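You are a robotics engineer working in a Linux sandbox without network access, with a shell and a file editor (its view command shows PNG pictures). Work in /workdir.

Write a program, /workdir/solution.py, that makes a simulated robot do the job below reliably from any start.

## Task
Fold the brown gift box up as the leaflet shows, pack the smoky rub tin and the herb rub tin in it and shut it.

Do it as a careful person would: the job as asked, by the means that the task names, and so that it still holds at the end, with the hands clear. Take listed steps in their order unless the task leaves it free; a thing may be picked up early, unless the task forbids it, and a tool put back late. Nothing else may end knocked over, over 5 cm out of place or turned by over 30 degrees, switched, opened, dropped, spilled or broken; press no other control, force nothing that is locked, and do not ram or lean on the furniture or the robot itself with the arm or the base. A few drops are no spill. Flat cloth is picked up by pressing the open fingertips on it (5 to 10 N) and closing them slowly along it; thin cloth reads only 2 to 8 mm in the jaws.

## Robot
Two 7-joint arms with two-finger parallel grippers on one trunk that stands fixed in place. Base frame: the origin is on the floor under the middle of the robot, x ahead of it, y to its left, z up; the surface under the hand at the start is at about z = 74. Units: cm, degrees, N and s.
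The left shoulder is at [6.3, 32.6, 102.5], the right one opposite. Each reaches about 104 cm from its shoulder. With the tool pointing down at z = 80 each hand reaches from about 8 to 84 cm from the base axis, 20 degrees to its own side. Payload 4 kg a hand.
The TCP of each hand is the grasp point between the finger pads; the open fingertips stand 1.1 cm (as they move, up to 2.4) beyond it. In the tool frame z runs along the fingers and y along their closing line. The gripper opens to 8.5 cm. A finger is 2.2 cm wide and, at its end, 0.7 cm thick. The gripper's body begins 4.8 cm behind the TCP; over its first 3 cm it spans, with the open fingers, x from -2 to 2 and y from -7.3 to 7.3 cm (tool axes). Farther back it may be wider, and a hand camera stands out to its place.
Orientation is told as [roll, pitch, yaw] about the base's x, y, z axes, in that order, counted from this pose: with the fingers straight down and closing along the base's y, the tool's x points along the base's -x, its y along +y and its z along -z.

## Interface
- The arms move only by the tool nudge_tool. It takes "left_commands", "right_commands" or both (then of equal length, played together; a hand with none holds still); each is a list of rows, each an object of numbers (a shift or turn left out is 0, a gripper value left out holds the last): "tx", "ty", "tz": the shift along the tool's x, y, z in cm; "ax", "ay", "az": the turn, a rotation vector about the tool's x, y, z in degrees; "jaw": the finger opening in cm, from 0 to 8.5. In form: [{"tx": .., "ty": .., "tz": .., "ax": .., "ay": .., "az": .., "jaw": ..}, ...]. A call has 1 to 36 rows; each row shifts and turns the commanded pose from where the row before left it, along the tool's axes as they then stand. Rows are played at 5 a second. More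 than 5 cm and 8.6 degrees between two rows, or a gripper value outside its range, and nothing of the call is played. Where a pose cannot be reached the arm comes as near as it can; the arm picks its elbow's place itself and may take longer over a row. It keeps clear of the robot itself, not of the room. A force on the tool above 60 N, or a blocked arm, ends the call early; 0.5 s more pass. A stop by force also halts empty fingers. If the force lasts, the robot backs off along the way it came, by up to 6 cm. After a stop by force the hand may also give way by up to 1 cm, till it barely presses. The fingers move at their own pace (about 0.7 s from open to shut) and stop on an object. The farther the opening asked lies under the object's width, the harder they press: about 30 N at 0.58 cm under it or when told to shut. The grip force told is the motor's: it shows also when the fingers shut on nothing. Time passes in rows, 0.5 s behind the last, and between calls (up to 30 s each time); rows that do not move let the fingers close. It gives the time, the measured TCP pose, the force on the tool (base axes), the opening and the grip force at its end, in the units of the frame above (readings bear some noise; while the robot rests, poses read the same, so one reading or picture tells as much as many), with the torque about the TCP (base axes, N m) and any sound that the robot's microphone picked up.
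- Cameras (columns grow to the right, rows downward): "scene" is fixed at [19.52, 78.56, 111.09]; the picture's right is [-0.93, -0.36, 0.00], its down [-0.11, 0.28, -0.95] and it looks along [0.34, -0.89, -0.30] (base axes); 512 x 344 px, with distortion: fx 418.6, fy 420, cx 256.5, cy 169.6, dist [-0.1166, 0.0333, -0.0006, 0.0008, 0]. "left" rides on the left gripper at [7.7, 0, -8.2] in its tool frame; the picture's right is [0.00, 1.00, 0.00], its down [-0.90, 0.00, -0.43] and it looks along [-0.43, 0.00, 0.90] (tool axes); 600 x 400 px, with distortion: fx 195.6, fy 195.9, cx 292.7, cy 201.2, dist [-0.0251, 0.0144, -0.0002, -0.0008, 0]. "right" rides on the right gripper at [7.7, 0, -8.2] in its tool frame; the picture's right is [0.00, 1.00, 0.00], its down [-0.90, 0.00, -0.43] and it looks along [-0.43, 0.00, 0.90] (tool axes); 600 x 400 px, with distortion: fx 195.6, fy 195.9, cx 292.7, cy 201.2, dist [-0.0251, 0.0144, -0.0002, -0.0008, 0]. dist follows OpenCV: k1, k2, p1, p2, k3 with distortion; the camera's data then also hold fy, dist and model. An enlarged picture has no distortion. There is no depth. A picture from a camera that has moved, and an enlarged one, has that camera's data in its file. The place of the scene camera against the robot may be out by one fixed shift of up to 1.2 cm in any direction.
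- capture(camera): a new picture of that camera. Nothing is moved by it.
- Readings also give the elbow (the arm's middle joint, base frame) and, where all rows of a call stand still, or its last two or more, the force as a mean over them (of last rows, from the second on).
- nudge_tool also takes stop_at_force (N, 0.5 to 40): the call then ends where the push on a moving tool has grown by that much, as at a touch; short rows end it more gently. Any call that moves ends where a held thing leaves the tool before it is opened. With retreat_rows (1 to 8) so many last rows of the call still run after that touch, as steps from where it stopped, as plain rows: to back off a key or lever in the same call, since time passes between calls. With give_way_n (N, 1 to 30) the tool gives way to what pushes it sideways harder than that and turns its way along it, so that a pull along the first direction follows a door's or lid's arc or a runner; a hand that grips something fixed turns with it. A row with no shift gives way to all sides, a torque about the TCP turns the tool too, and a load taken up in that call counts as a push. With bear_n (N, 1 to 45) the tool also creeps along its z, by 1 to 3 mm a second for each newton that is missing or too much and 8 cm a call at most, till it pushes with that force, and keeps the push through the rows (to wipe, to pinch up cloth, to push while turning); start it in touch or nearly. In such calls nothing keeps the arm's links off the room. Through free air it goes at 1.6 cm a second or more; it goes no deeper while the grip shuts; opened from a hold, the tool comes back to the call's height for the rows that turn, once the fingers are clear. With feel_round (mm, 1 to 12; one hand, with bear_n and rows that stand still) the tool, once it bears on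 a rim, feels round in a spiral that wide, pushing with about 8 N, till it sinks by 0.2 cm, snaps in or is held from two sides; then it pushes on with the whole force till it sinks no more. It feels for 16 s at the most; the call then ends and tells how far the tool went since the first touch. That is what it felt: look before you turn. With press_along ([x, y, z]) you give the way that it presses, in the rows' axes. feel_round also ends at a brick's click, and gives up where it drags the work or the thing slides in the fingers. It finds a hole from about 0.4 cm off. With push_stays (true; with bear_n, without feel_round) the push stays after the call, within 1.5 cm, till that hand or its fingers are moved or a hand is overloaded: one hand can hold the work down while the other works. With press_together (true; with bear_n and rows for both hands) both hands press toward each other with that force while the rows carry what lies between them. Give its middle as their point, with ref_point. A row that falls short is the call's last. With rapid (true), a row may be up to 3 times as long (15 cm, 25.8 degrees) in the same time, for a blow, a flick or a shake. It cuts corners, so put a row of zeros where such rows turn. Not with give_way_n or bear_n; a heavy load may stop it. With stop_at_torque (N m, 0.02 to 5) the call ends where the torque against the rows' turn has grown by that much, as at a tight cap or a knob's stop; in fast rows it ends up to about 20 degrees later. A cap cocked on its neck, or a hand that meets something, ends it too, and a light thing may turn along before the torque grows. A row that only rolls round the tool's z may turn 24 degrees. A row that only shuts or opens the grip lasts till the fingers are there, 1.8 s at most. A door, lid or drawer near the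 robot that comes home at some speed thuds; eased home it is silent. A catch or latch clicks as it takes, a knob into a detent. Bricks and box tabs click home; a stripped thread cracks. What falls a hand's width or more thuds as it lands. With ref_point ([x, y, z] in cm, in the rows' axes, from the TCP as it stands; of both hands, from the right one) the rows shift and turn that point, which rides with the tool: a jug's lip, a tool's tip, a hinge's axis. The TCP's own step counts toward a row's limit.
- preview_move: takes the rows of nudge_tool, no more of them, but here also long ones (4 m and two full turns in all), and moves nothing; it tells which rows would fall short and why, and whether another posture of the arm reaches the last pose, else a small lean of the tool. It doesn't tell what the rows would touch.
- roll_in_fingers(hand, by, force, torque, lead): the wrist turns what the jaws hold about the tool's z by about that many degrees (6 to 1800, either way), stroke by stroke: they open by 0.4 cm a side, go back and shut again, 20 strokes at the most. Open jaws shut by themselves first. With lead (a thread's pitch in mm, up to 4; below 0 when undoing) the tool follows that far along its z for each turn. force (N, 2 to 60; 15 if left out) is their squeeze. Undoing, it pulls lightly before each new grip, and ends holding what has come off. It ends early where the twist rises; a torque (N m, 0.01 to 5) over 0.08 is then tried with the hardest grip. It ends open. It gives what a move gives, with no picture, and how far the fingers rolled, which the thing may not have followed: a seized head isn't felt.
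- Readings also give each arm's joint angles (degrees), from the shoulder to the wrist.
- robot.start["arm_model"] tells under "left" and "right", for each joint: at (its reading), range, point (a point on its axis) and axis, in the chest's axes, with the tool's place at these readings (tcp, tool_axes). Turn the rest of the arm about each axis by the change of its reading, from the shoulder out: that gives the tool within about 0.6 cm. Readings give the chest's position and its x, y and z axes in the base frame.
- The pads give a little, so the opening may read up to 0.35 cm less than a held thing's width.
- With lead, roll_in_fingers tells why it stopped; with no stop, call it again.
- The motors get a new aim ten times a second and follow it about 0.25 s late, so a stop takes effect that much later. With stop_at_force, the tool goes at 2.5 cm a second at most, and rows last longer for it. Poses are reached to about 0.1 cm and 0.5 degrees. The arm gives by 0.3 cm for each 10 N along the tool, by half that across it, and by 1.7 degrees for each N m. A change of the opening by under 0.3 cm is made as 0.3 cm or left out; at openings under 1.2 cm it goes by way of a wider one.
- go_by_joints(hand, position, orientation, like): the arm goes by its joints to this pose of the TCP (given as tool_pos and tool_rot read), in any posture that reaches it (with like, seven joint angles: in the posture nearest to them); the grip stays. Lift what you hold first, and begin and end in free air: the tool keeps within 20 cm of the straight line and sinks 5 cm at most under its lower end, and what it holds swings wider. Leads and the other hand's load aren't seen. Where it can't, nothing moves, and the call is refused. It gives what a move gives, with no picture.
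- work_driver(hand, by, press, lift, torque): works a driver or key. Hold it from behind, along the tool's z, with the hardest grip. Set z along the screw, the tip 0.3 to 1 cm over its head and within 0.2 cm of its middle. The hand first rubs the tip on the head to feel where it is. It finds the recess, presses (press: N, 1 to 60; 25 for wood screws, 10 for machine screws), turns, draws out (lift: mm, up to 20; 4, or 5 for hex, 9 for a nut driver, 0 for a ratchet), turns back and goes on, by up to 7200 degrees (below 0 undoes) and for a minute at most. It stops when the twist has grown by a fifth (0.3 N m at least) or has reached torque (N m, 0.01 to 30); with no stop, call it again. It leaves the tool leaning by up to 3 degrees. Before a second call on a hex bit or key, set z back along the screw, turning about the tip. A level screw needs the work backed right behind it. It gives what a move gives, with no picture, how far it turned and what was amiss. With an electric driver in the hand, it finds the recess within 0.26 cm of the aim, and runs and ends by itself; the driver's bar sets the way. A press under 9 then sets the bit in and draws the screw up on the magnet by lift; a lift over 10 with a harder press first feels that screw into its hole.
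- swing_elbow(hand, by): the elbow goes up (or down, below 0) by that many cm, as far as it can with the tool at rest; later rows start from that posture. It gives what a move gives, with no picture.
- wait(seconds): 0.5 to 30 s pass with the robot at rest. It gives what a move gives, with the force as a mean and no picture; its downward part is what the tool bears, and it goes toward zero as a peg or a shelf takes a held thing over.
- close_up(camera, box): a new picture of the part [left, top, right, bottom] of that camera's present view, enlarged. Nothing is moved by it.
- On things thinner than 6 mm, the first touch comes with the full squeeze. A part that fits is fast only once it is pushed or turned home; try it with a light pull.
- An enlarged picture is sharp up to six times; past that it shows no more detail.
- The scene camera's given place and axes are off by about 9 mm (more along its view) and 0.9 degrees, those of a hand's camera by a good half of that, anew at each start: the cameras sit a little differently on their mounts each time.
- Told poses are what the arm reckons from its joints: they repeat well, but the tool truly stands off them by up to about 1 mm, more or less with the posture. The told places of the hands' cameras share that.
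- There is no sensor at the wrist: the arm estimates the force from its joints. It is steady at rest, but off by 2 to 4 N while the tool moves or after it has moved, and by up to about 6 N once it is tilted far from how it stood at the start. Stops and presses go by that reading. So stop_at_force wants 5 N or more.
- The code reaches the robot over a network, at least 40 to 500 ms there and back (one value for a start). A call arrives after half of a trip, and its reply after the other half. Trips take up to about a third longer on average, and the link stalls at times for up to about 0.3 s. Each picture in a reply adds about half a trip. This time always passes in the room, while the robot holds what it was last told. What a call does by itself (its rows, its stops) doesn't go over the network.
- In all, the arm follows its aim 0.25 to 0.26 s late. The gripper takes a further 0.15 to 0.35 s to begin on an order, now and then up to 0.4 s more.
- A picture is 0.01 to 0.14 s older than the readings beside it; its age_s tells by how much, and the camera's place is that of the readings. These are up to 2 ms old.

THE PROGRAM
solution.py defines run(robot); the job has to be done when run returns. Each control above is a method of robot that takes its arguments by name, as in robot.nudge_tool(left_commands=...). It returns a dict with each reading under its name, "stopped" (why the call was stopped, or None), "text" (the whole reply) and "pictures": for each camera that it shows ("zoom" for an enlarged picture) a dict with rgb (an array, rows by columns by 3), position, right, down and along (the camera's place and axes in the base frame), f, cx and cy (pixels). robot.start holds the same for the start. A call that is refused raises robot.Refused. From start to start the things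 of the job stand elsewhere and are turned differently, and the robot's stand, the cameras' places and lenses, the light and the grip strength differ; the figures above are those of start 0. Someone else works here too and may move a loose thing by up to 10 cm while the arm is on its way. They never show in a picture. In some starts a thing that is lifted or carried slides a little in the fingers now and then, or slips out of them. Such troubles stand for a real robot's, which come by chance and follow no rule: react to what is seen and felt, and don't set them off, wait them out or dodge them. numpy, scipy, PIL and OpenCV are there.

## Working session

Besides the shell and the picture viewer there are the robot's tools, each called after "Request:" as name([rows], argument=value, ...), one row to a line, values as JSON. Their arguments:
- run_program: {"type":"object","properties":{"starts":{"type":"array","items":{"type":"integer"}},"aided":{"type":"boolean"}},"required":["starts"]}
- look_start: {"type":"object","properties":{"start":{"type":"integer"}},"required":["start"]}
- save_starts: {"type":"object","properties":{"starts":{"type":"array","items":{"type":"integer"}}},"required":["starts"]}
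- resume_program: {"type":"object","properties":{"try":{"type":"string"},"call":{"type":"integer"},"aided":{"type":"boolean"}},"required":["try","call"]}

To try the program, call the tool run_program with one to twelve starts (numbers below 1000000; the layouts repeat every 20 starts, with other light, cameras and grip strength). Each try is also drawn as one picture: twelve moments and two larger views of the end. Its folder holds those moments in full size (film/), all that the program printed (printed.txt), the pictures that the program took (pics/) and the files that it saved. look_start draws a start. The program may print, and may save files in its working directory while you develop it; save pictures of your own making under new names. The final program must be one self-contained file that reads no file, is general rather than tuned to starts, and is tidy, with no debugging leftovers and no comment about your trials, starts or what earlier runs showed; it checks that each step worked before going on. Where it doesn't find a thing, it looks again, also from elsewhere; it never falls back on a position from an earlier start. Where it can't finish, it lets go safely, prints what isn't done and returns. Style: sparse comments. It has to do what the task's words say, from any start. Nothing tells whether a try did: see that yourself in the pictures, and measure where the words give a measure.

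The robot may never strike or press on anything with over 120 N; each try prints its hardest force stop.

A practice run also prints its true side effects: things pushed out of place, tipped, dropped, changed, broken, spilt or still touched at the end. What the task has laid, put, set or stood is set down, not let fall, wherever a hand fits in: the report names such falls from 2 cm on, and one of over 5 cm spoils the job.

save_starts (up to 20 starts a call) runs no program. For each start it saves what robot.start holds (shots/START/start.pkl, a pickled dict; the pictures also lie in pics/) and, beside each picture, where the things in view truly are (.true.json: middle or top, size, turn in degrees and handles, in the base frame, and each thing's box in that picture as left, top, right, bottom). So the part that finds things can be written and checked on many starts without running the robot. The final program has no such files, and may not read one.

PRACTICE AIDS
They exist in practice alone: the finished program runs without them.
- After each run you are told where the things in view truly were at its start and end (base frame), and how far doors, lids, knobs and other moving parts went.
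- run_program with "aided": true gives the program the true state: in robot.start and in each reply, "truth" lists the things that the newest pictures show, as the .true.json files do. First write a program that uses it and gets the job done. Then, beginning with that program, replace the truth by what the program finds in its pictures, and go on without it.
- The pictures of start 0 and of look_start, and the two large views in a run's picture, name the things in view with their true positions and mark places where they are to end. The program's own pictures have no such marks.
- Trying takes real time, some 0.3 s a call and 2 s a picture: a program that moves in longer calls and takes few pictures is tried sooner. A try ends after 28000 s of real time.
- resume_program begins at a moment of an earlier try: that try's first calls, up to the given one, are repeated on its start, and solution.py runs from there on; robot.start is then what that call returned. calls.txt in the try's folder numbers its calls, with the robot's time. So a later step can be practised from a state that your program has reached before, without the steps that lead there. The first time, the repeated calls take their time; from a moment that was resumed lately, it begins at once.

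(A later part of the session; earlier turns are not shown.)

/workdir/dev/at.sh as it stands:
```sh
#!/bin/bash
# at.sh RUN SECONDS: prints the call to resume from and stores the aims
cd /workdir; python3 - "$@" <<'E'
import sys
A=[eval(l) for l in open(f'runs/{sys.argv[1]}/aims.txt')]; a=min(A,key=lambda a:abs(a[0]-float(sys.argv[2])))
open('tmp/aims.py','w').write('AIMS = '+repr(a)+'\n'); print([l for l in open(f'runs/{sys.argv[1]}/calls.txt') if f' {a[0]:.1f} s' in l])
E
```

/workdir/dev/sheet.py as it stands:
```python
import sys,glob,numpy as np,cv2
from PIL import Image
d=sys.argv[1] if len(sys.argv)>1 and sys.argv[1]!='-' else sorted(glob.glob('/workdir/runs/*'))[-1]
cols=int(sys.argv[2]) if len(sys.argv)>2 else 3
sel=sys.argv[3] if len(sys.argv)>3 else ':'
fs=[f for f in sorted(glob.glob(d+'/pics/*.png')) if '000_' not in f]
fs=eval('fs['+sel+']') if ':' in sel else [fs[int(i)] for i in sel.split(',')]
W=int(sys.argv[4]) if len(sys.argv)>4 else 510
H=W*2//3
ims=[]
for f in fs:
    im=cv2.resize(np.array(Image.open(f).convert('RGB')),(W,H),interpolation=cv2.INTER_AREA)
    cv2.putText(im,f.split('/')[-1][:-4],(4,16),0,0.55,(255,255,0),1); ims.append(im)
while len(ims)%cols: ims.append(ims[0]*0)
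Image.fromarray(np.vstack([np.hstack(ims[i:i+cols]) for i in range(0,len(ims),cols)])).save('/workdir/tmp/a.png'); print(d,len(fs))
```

```bash
cd /workdir
ls runs | tail -3; tail -8 runs/033_start17/calls.txt; python3 dev/sheet.py - 3 : 510; cat src/e_sides.py | sed -n 1,200p | grep -n "def "
```

```text
031_start17
032_start17
033_start17
121 311.0 s close_up
122 312.9 s nudge_tool
123 314.6 s nudge_tool
124 316.2 s nudge_tool
125 321.9 s nudge_tool
126 323.8 s nudge_tool
127 333.8 s go_by_joints
128 334.8 s nudge_tool
/workdir/runs/033_start17 3
3:def side_holder(hand):
8:def fold_ear(arms, hand, box, end, last=162):
12:    def finger(angle, step=EASY, gap=0.0):
25:def raise_side(arms, hand, box, handle, y=-1.0):
27:    def wedge(x, z, step):
30:    def finger(reach, angle, tilt, roll=0, step=EASY):
46:def rolling(box, angle, step=SLOW, y=-1.0):
57:def roll_inner_wall(arms, hand, box):
62:def lock_inner_wall(arms, hand, box):
64:    def jaws(z, jaw, step):
75:def fold_side(arms, hand, box):
```

View /workdir/runs/033_start17/film/11_335s.png

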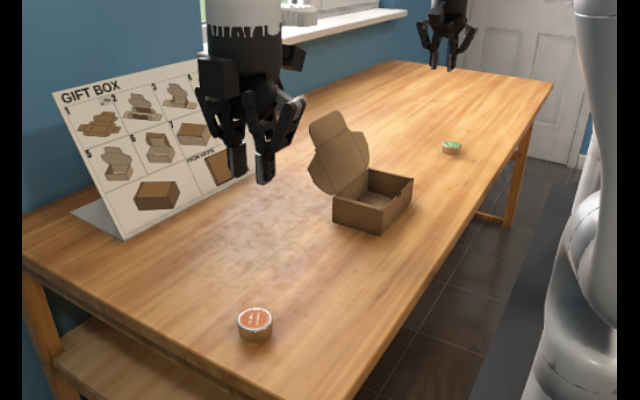

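```bash
cd /workdir; ls; wc -l src/*.py dev/*.py
```

```text
dev
pics
runs
shots
solution.py
src
start0
tmp
   280 src/a_core.py
   156 src/d_moves.py
    84 src/e_sides.py
    91 dev/aid.py
    26 dev/e1.py
    32 dev/e2.py
    51 dev/e3.py
    19 dev/e4.py
    15 dev/e5.py
    25 dev/ik.py
   113 dev/lib.py
    10 dev/loc.py
    15 dev/sheet.py
   229 dev/sim.py
   221 dev/sim_old.py
    41 dev/st1.py
    62 dev/st2.py
    49 dev/st3.py
    71 dev/st4.py
    25 dev/x1.py
    31 dev/x2.py
    16 dev/x3.py
    15 dev/x4.py
    13 dev/x5.py
  1690 total
```

```bash
cd /workdir; cat src/a_core.py
```

```text
"""Folds the gift box as its leaflet shows, packs the two rub tins and shuts it."""
import math
import re
from typing import NamedTuple

import cv2
import numpy as np
from scipy import ndimage
from scipy.spatial.transform import Rotation

HANDS = ('left', 'right')
SIDE = {'left': -1, 'right': 1}
OTHER = {'left': 'right', 'right': 'left'}
X, Y, Z = np.eye(3)
DOWN = np.diag([-1.0, 1.0, -1.0])
TABLE = 74.0
CARD = 0.3
PAD = 0.75
OPEN = 8.5
JAW_STEP = 0.31
FAST, EASY, SLOW, CREEP = 4.0, 1.5, 0.7, 0.35  # cm a row


class Failed(Exception):
    pass


def sin(degrees):
    return math.sin(math.radians(degrees))


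def cos(degrees):
    return math.cos(math.radians(degrees))


def unit(v):
    return np.asarray(v, float) / np.linalg.norm(v)


def turn(axis, degrees):
    return cv2.Rodrigues(unit(axis) * math.radians(degrees))[0]


def rotvec(R):
    return Rotation.from_matrix(R).as_rotvec()


def wrap(degrees):
    return (degrees + 180) % 360 - 180


def finger_length(jaw):
    return float(np.interp(jaw, [0, 2, 4, 6, 7.5, 8.5], [2.36, 2.36, 2.21, 1.86, 1.46, 1.08]))


class Pose(NamedTuple):
    """A hand's pose, by the point midway between its fingertips, and the pace of the way there."""
    tip: np.ndarray
    R: np.ndarray
    jaw: float
    step: float = FAST

    @property
    def tcp(self):
        return self.tip - self.R[:, 2] * finger_length(self.jaw)

    def but(self, shift=0, **changes):
        return self._replace(tip=self.tip + shift, **changes)

    def backed(self, by, **changes):
        return self.but(-self.R[:, 2] * by, **changes)


class Frame(NamedTuple):
    """The box's frame: x to its right, y to its lid, z up from the table. side = -1 mirrors x."""
    x: float
    y: float
    yaw: float
    z: float = TABLE
    side: int = 1

    def of(self, hand):
        return self._replace(side=SIDE[hand])

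    def vector(self, v):
        return turn(Z, self.yaw) @ (np.asarray(v, float) * (self.side, 1, 1))

    def point(self, p):
        return self.vector(p) + (self.x, self.y, self.z)

    def local(self, p):
        return turn(Z, -self.yaw) @ (np.asarray(p, float) - (self.x, self.y, self.z)) * (self.side, 1, 1)

    def pose(self, tip, up, camera, jaw, step=FAST):
        """up runs from the fingertips to the wrist; camera is the side that the camera stands on."""
        z = -unit(self.vector(up))
        y = unit(np.cross(z, self.vector(camera)))
        return Pose(self.point(tip), np.column_stack([np.cross(y, z), y, z]), jaw, step)


def blend(a, b, t):
    return Pose(a.tip + (b.tip - a.tip) * t, a.R @ cv2.Rodrigues(rotvec(a.R.T @ b.R) * t)[0], a.jaw + (b.jaw - a.jaw) * t, b.step)


def between(a, b):
    """Rows from a to b at b's pace."""
    length = max(np.linalg.norm(b.tip - a.tip), np.linalg.norm(b.tcp - a.tcp), abs(b.jaw - a.jaw) / 2)
    swing = np.degrees(np.linalg.norm(rotvec(a.R.T @ b.R)))
    n = max(1, math.ceil(length / b.step - 0.01), math.ceil(swing / np.clip(7 * b.step, 3, 8.4) - 0.01))
    return [blend(a, b, t) for t in np.arange(1, n + 1) / n]


def rows_along(start, waypoints):
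    rows = []
    for pose in waypoints:
        rows += between(rows[-1] if rows else start, pose)
    return rows


def hand_spheres(pose):
    """Centres and radii of spheres that cover a hand."""
    parts = [(0, 0, -10, 4), (0, 0, -15, 4.4), (0, 0, -22, 4.6), (0, 0, -30, 4.6), (7.9, 0, -11.9, 2.3), (-5.2, 0, -12.4, 2.4)]
    for s in (-1, 1):
        half = pose.jaw / 2
        parts += [(0, s * (half + 0.4), -1, 1.2), (0, s * (half + 1.5), -4.6, 1.6), (0, s * (4.8 + half / 4), -8.8, 1.6), (6, 3 * s, -18.4, 2.3)]
    parts = np.array(parts)
    return pose.tip + parts[:, :3] @ pose.R.T, parts[:, 3]


def clearance(a, b):
    (p, r), (q, s) = hand_spheres(a), hand_spheres(b)
    return float((np.linalg.norm(p[:, None] - q, axis=2) - r[:, None] - s).min())


class Linkage:
    """One arm's joints, to tell which poses it reaches and in what posture."""
    EASY_POSTURE = np.array([-8, 30, -42, 82, 20, 76, 145.0])

    def __init__(self, model, chest):
        self.at, self.limits = np.array(model['at']), np.array(model['range'])
        self.points, self.axes = np.array(model['point']) + chest, np.array([unit(a) for a in model['axis']])
        self.tcp, self.R = np.array(model['tcp']) + chest, np.array(model['tool_axes']).T
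        self.handedness = np.sign(self.axes[6] @ self.R[:, 2])

    def forward(self, q):
        R, t, points, axes = np.eye(3), np.zeros(3), [], []
        for p, a, angle in zip(self.points, self.axes, q - self.at):
            points.append(R @ p + t)
            axes.append(R @ a)
            M = turn(a, angle)
            t, R = t + R @ (p - M @ p), R @ M
        return R @ self.tcp + t, R @ self.R, np.array(points), np.array(axes)

    def solve(self, pose, q=None):
        """Joint angles for a pose, reached from q or afresh, and the degrees that are left to the nearest limit."""
        fresh = q is None
        q = (self.EASY_POSTURE if fresh else q).copy()
        for _ in range(60):
            tcp, R, points, axes = self.forward(q)
            error = np.r_[(pose.tcp - tcp) / 30, rotvec(pose.R @ R.T)]
            if np.linalg.norm(error) < 0.003:
                break
            J = np.r_[np.cross(axes, tcp - points).T / 30, axes.T]
            change = np.degrees(J.T @ np.linalg.solve(J @ J.T + 0.002 * np.eye(6), error))
            q += change * min(1, 20 / np.abs(change[:6]).max())
        else:
            return q, -100.0
        if fresh:
            q[6] = wrap(q[6])
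        room = np.minimum(q - self.limits[:, 0], self.limits[:, 1] - q)
        room[3] = min(room[3], q[3] - 20)
        return q, float(room.min())

    def room(self, poses):
        q, least = None, math.inf
        for pose in poses:
            q, room = self.solve(pose, q)
            least = min(least, room)
        return least


class Arms:
    def __init__(self, robot):
        self.robot = robot
        self.reading = robot.start
        self.linkage = {hand: Linkage(robot.start['arm_model'][hand], robot.start['chest position']) for hand in HANDS}
        self.aim = {hand: self.measured(hand) for hand in HANDS}
        self.wanted = dict(self.aim)
        self.jaw = dict.fromkeys(HANDS, math.inf)
        self.heard = ''

    def measured(self, hand, jaw=None):
        R = Rotation.from_euler('xyz', self.reading[hand + '_tool_rot'], degrees=True).as_matrix() @ DOWN
        jaw = float(np.clip(self.width(hand), 0, OPEN)) if jaw is None else jaw
        return Pose(np.array(self.reading[hand + '_tool_pos']) + R[:, 2] * finger_length(jaw), R, jaw)

    def width(self, hand):
        return self.reading[hand + '_grip_width']

    def force(self, hand):
        return np.array(self.reading[hand + '_ft_force'])

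    def note(self, reply):
        self.reading = reply
        self.heard += str(reply.get('sound', ''))

    def commands(self, hand, rows):
        last, commands = self.aim[hand], []
        jaws = [0.0 if pose.jaw < JAW_STEP else round(min(float(pose.jaw), OPEN), 3) for pose in rows]
        for pose, jaw in zip(rows, jaws):
            values = [*last.R.T @ (pose.tcp - last.tcp), *np.degrees(rotvec(last.R.T @ pose.R))]
            commands.append({key: round(float(v), 4) for key, v in zip(('tx', 'ty', 'tz', 'ax', 'ay', 'az'), values)})
            jaw = jaws[-1] if abs(jaw - jaws[-1]) < JAW_STEP else jaw
            if abs(jaw - self.jaw[hand]) >= JAW_STEP:
                commands[-1]['jaw'] = self.jaw[hand] = jaw
            last = pose
        return commands

    def move(self, paths, stop_at_force=None):
        """Plays the hands' waypoints together. Returns False if a touch ended the move."""
        rows = {hand: rows_along(self.aim[hand], path) for hand, path in paths.items()}
        self.wanted.update({hand: path[-1] for hand, path in paths.items()})
        options = {'stop_at_force': stop_at_force} if stop_at_force else {}
        for _ in range(40):
            for hand in HANDS:
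                if not rows.get(hand) and self.aim[hand] is not self.wanted[hand]:
                    rows[hand] = between(self.aim[hand], self.wanted[hand])
            rows = {hand: r for hand, r in rows.items() if r}
            if not rows:
                return True
            n = min(36, max(map(len, rows.values())))
            batch = {hand: (r + r[-1:] * n)[:n] for hand, r in rows.items()}
            self.note(self.robot.nudge_tool(**{hand + '_commands': self.commands(hand, r) for hand, r in batch.items()}, **options))
            stop = self.reading['stopped']
            if not stop:
                for hand in batch:
                    rows[hand] = rows[hand][n:]
                    self.aim[hand] = batch[hand][-1] if rows[hand] else self.wanted[hand]
                continue
            # A stop sets both hands' aims to where they stand.
            self.jaw.update(dict.fromkeys(batch, math.inf))
            row = int(re.search(r'row (\d+)|$', stop).group(1) or n) - 1
            for hand in HANDS:
                self.aim[hand] = self.measured(hand, batch[hand][min(row, n - 1)].jaw if hand in batch else self.aim[hand].jaw)
            if 'left the tool' not in stop:
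                self.wanted.update({hand: self.aim[hand] for hand in paths})
                if stop_at_force:
                    return False
                raise Failed('the arm was stopped: ' + stop)
            rows = {hand: rows_along(self.aim[hand], r[min(row, len(r) - 1):]) for hand, r in rows.items()}
        raise Failed('the arm kept stopping')

    def go(self, hand, *waypoints, **options):
        return self.move({hand: waypoints}, **options)

    def rise(self, hand, height):
        here = self.aim[hand]
        if here.tip[2] < TABLE + height - 0.1:
            self.go(hand, here.but(Z * (TABLE + height - here.tip[2]), step=FAST))

    def travel(self, hand, pose, height=14):
        """Goes to a pose by way of this height over the table, in an easy posture and with the wrist unwound."""
        linkage, over = self.linkage[hand], pose.but(Z * max(0, TABLE + height - pose.tip[2]), step=FAST)
        self.rise(hand, height)
        here, easy, q = self.aim[hand], linkage.solve(over)[0], np.array(self.reading[hand + '_joint angles'])
        for row in between(here, over):
            q = linkage.solve(row, q)[0]
        if np.abs(q - easy)[:6].max() < 100:
            spin = (wrap(q[6]) - q[6]) * linkage.handedness
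            way = [blend(here, over, t) for t in (1 / 3, 2 / 3, 1)]
            return self.go(hand, *[p.but(R=p.R @ turn(Z, spin * (i + 1) / 3)) for i, p in enumerate(way)], pose)
        self.rise(hand, max(height, 20))
        over = over.but(Z * max(0, TABLE + 20 - over.tip[2]), jaw=self.aim[hand].jaw)
        angles = Rotation.from_matrix(over.R @ DOWN).as_euler('xyz', degrees=True)
        self.note(self.robot.go_by_joints(hand=hand, position=over.tcp.tolist(), orientation=angles.tolist(), like=easy.tolist()))
        self.aim[hand] = self.wanted[hand] = self.measured(hand, over.jaw)
        return self.go(hand, over.but(jaw=pose.jaw), pose)

    def rest(self, hand, height=14):
        self.travel(hand, Pose(np.array([44, -SIDE[hand] * 34, TABLE + 26]), turn(Z, -SIDE[hand] * 90) @ DOWN, self.aim[hand].jaw), height)
```

```bash
cd /workdir; cat src/d_moves.py src/e_sides.py
```

```text
# The blank, in its own frame.
HALF_DEPTH = 5.15
WALL, LID = 5.5, 9.95
EAR_X, SIDE_X, WING_X = 8.0, 8.32, 7.2
FRONT, BACK = -1, 1


def along(angle, end=FRONT):
    """Up a front or back wall that is folded by this angle."""
    return np.array([0, end * cos(angle), sin(angle)])


def inward(angle, end=FRONT):
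    return np.array([0, -end * sin(angle), cos(angle)])


def on_wall(x, height, angle, off=0.0, end=FRONT):
    return np.array([x, end * HALF_DEPTH, CARD / 2]) + along(angle, end) * height + inward(angle, end) * off


def lean(x=0.0, y=0.0):
    return unit([math.tan(math.radians(x)), math.tan(math.radians(y)), 1])


def touching(box, point, normal, up, camera, step, jaw=0.0, card=CARD / 2):
    """The pose in which the fingertips just touch a panel through this point."""
    pose, normal = box.pose(point, up, camera, jaw, step), unit(box.vector(normal))
    corner = np.abs(normal @ pose.R[:, :2]) @ (1.1, PAD + jaw / 2)
    return pose.but(normal * (card + corner))


class Handle(NamedTuple):
    """Where a hand clamps the front wall, which serves as the blank's handle."""
    hand: str
    camera: np.ndarray
    x: float = 0.0
    height: float = 1.8
    cant: float = 0.0

    def pose(self, box, angle, jaw=0.0, step=SLOW):
        return box.pose(on_wall(self.x, self.height, angle), along(angle) * cos(self.cant) + X * sin(self.cant), self.camera, jaw, step)

    def clamps(self, arms):
        return 0.1 < arms.width(self.hand) < 0.7


def edge_pusher(box, handle, angle, into, z=0.0, step=CREEP):
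    """The outer finger's pad against the front wall's edge."""
    pad = on_wall(handle.x, WALL, angle) + (0, into, z - CARD / 2)
    return box.pose(pad - along(-6) * 2, inward(-6), handle.camera, 4.0, step)


def anchor(box, x, bearing, camera, z, step=FAST):
    """Shut fingers on the floor, leaning away."""
    away = np.array([sin(bearing), cos(bearing), 0])
    return touching(box, (x, 2.6, CARD / 2 + z), Z, Z * cos(33) + away * sin(33), np.cross(away, Z) * camera, step)


def plan_front_wall(arms, box, stations):
    """Which hand lifts the front wall and how the other one leans out of its way."""
    plans = []
    for hand in HANDS:
        for camera in (X, -X):
            handle = Handle(hand, camera, 2.5 * SIDE[hand])
            poses = [edge_pusher(box, handle, 0, -1), handle.pose(box, 85, 4.0)]
            stops = [box, *(stations if hand == 'left' else stations[1:])]
            room = arms.linkage[hand].room([*poses, *[handle.pose(f, 74) for f in way(stops, 45)]])
            for bearing in range(-90, 91, 15):
                for side in (1, -1):
                    lean_on = anchor(box, handle.x - 2 * SIDE[hand], bearing, side, 0)
                    gap = min(clearance(lean_on, pose) for pose in poses)
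                    own = (lean_on.backed(33).tip - poses[1].backed(33).tip)[1] * -SIDE[OTHER[hand]]
                    if gap > 0.5 and own > 8:
                        both = min(room, arms.linkage[OTHER[hand]].solve(lean_on)[1])
                        plans.append((min(both, 20) + 6 * min(gap, 3) + own / 6 - 3 * SIDE[hand], len(plans), handle, bearing, side))
    return max(plans)[2:]


def way(frames, stride=15):
    """Frames on the way through these, turning by a stride at most."""
    out = [frames[0]]
    for a, b in zip(frames, frames[1:]):
        swing = wrap(b.yaw - a.yaw)
        n = max(1, math.ceil(abs(swing) / stride))
        out += [Frame(a.x + (b.x - a.x) * t, a.y + (b.y - a.y) * t, a.yaw + swing * t) for t in np.arange(1, n + 1) / n]
    return out


def lift_front_wall(arms, box, handle, bearing, side):
    """One hand holds the floor down; the other pushes on the flat wall's edge, so that friction lifts it, and clamps it."""
    hand, other = handle.hand, OTHER[handle.hand]
    holder = lambda z, step: anchor(box, handle.x - 2 * SIDE[hand], bearing, side, z, step)
    pusher = lambda *args: edge_pusher(box, handle, *args)
    arms.travel(other, holder(3, FAST))
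    arms.travel(hand, pusher(0, -1.2, 3, FAST))
    arms.move({other: [holder(0.4, EASY), holder(-1.6, CREEP)], hand: [pusher(0, -1.2, 0.6, EASY), pusher(0, -1.2, -0.05)]})
    arms.go(hand, pusher(0, 0.2, -0.2), pusher(0, 1.6, -0.2))
    arms.go(hand, *[pusher(angle, 1.6, 0, SLOW) for angle in (0, 4, 12, 20, 28, 34)], pusher(20, 0.8, 0, SLOW), pusher(0, -0.5, 0, SLOW))
    # The wall now stands a little open, so that its edge comes to lie well up the pad.
    arms.go(hand, pusher(7, 1.5, -0.65), *[pusher(angle, 1.5, -0.65, SLOW) for angle in range(15, 48, 8)])
    arms.go(hand, pusher(60, 1.2, -1.6), handle.pose(box, 84, 3.7, CREEP).but(box.vector((0, 1.7, 0.6))))
    arms.go(hand, *[handle.pose(box, 84, 0, CREEP)] * 4)
    arms.go(other, holder(1, EASY), holder(1, FAST).backed(12))


def overfold(arms, box, handle):
    """Card springs back by half, so the wall is folded far past upright. A short release lets the blank lie down."""
    arms.go(handle.hand, *[handle.pose(box, angle) for angle in range(95, 136, 8)],
            *[handle.pose(box, angle, step=EASY) for angle in range(122, 69, -13)])
    arms.go(handle.hand, *[handle.pose(box, 70, 1.5)] * 2)
    arms.go(handle.hand, *[handle.pose(box, 70)] * 3)


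def carry(arms, handle, start, end, lift=0.8):
    arms.go(handle.hand, *[handle.pose(f, 74, step=0.9).but(Z * lift) for f in way([start, end])], handle.pose(end, 70))


def take_handle(arms, box, handle):
    open_jaws = handle.pose(box, 76, 4.0, EASY).but(box.vector(-Y * 0.5))
    arms.travel(handle.hand, open_jaws.backed(6, step=FAST), 24)
    arms.go(handle.hand, open_jaws)
    arms.go(handle.hand, *[handle.pose(box, 76)] * 4)


def drop_handle(arms, box, handle, angle=72):
    open_jaws = handle.pose(box, angle, 3.0, EASY)
    arms.go(handle.hand, handle.pose(box, angle), open_jaws, open_jaws)
    arms.go(handle.hand, open_jaws.backed(7))


def lid_grip(box, x, wall, lid, step=SLOW, jaw=0.0, depth=1.8):
    """Jaws over the tuck and on the lid; both angles are taken from the table."""
    return box.pose(on_wall(x, WALL, wall, end=BACK) + along(lid, BACK) * (LID - depth), along(lid, BACK), -X, jaw, step)


def fold_back_wall(arms, box, handle):
    """The handle offers the lid; the other hand clamps it and cranks the back wall over with it."""
    hand, other = handle.hand, OTHER[handle.hand]
    crank = lambda *args: lid_grip(box, 3, *args)
    offer = lambda angle, lift: handle.pose(box, angle, step=EASY).but(Z * lift)
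    clamp = box.pose((3, 18.6, 8.0), along(18, BACK), -X, 0.0, EASY)
    reach = clamp.backed(1.4, jaw=8.0)
    arms.travel(other, reach.backed(12, step=FAST))
    arms.go(hand, offer(55, 2), offer(40, 4), offer(28, 5))
    arms.go(other, reach)
    arms.go(other, *[clamp] * 3)
    arms.move({hand: [offer(45, 3), offer(65, 1), offer(80, 0)], other: [crank(38, 45)]})
    arms.go(other, crank(50, 60), crank(65, 75), crank(80, 88))
    arms.move({other: [crank(95, 92), crank(110, 92), crank(125, 94), crank(135, 96)], hand: [handle.pose(box, 60)]})
    arms.go(other, crank(150, 98), crank(162, 98, CREEP), crank(162, 98, CREEP).but(-Z * 2.2))
    arms.move({other: [crank(140, 98), crank(120, 95), crank(100, 85), crank(90, 70)], hand: [handle.pose(box, 60)] * 8 + [handle.pose(box, 75)]})
    free = crank(90, 70, EASY, 3.0)
    arms.go(other, free, free)
    arms.go(other, free.backed(9))


def side_holder(hand):
    """The handle that leans away from the side at which this hand works."""
    return Handle(OTHER[hand], -X, -2.6, 2.2, -28)


def fold_ear(arms, hand, box, end, last=162):
    """The back ears stand bent outward by the overfold, and their wall gives way to the push."""
    start, give = (-40, 8) if end == BACK else (0, 0)

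    def finger(angle, step=EASY, gap=0.0):
        wall = 90 + give * min(0, cos(angle))
        point = on_wall(EAR_X + 3.6 * cos(angle), 1.5, wall, 3.6 * sin(angle), end)
        normal = X * sin(angle) - inward(wall, end) * cos(angle)
        up = lean(np.interp(angle, [60, 150], [45, 30]), np.interp(angle, [0, 90, 150], [20, 0, -15] if end == BACK else [-6, 0, 5]))
        return touching(box, point + normal * gap, normal, up, turn(up, 15 * box.side) @ -Y, step)

    first = finger(start - 15, gap=0.8)
    arms.travel(hand, first.backed(9, step=FAST), 10)
    arms.go(hand, first, *[finger(angle, EASY if angle < 100 else SLOW) for angle in (*range(start, last - 5, 20), last)])
    arms.go(hand, *[finger(angle) for angle in range(last - 20, 60, -20)], finger(70, gap=1.0), finger(70, FAST, 1.0).backed(8))


def raise_side(arms, hand, box, handle, y=-1.0):
    """The handle tips the blank so that the fingers get under the side flap, which they then lift."""
    def wedge(x, z, step):
        return box.pose((x, y, z), lean(56, -8), -X, 0, step)

    def finger(reach, angle, tilt, roll=0, step=EASY):
        point = (SIDE_X + reach * cos(angle), y, CARD / 2 + reach * sin(angle))
        up = lean(tilt, -14)
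        return touching(box, point, (sin(angle), 0, -cos(angle)), up, turn(up, -roll) @ -X, step)

    level = handle.pose(box, 80)
    M, pivot = turn(box.vector(Y) * box.side, -11), box.point((-SIDE_X, 0, 0))
    tipped = level._replace(tip=pivot + M @ (level.tip - pivot) + Z * 0.2, R=M @ level.R)
    arms.travel(hand, wedge(24, 8, FAST), 12)
    arms.move({handle.hand: [level, tipped], hand: [wedge(22.5, 1.25, EASY)]})
    arms.go(hand, wedge(17.8, 1.25, SLOW))
    arms.go(handle.hand, level, handle.pose(box, 90).but(-Z * 0.5))
    arms.go(hand, finger(9.2, 22, 56), finger(8.8, 40, 56), finger(6, 55, 56), finger(4.5, 72, 52), finger(4.5, 92, 45, 0, SLOW))
    arms.go(hand, finger(4.5, 88, 45, 45), finger(4.5, 88, 45, 90), finger(8.5, 91, 40, 90))


def rolling(box, angle, step=SLOW, y=-1.0):
    """One finger keeps the outer wall up while the other one holds the inner wall at this angle to it."""
    strip, reach, tilt = min(85, angle * 0.78), np.interp(angle, [90, 145], [3.4, 4.3]), np.interp(angle, [0, 90, 160], [35, 25, 0])
    hinge = np.array([SIDE_X - 0.69 * sin(strip), y, 5.66 + 0.69 * cos(strip)])
    normal, across = np.array([cos(angle), 0, sin(angle)]), np.array([cos(tilt), 0, -sin(tilt)])
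    point = hinge + reach * np.array([-sin(angle), 0, cos(angle)]) + normal * CARD / 2 + across * PAD * (across @ normal > 0)
    jaw = (SIDE_X + CARD / 2 + 0.1 - point[0]) / cos(tilt) if angle >= 90 else np.interp(angle, [0, 90], [2, 4.9])
    up = np.array([sin(tilt), 0, cos(tilt)]) * cos(14) - Y * sin(14)
    return box.pose(point + across * jaw / 2, up, np.cross(up, across), jaw, step)


def roll_inner_wall(arms, hand, box):
    arms.go(hand, rolling(box, 0, EASY), *[rolling(box, angle) for angle in range(15, 91, 15)])
    arms.go(hand, *[rolling(box, angle, CREEP) for angle in range(100, 151, 10)])


def lock_inner_wall(arms, hand, box):
    """The jaws rise as they close, which eases the tab over the floor; then they draw it down into its slot."""
    def jaws(z, jaw, step):
        return box.pose((8.0, -1.0, z), lean(0, -14), Y, jaw, step)

    near = rolling(box, 158, CREEP)
    arms.go(hand, near, near)
    arms.go(hand, jaws(2.4, 0.55, 0.2), jaws(3.3, 0.55, 0.15))
    arms.go(hand, jaws(2.4, 0.55, CREEP), jaws(0.7, 0.55, CREEP))
    arms.go(hand, jaws(1.6, 0.55, CREEP), *[jaws(1.6, 3, EASY)] * 2)
    arms.go(hand, jaws(1.6, 3, EASY).backed(8))


def fold_side(arms, hand, box):
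    box, handle = box.of(hand), side_holder(hand)
    take_handle(arms, box, handle)
    arms.go(handle.hand, handle.pose(box, 90).but(-Z * 0.5))
    fold_ear(arms, hand, box, BACK)
    fold_ear(arms, hand, box, FRONT)
    raise_side(arms, hand, box, handle)
    roll_inner_wall(arms, hand, box)
    lock_inner_wall(arms, hand, box)
    drop_handle(arms, box, handle, 88)
```

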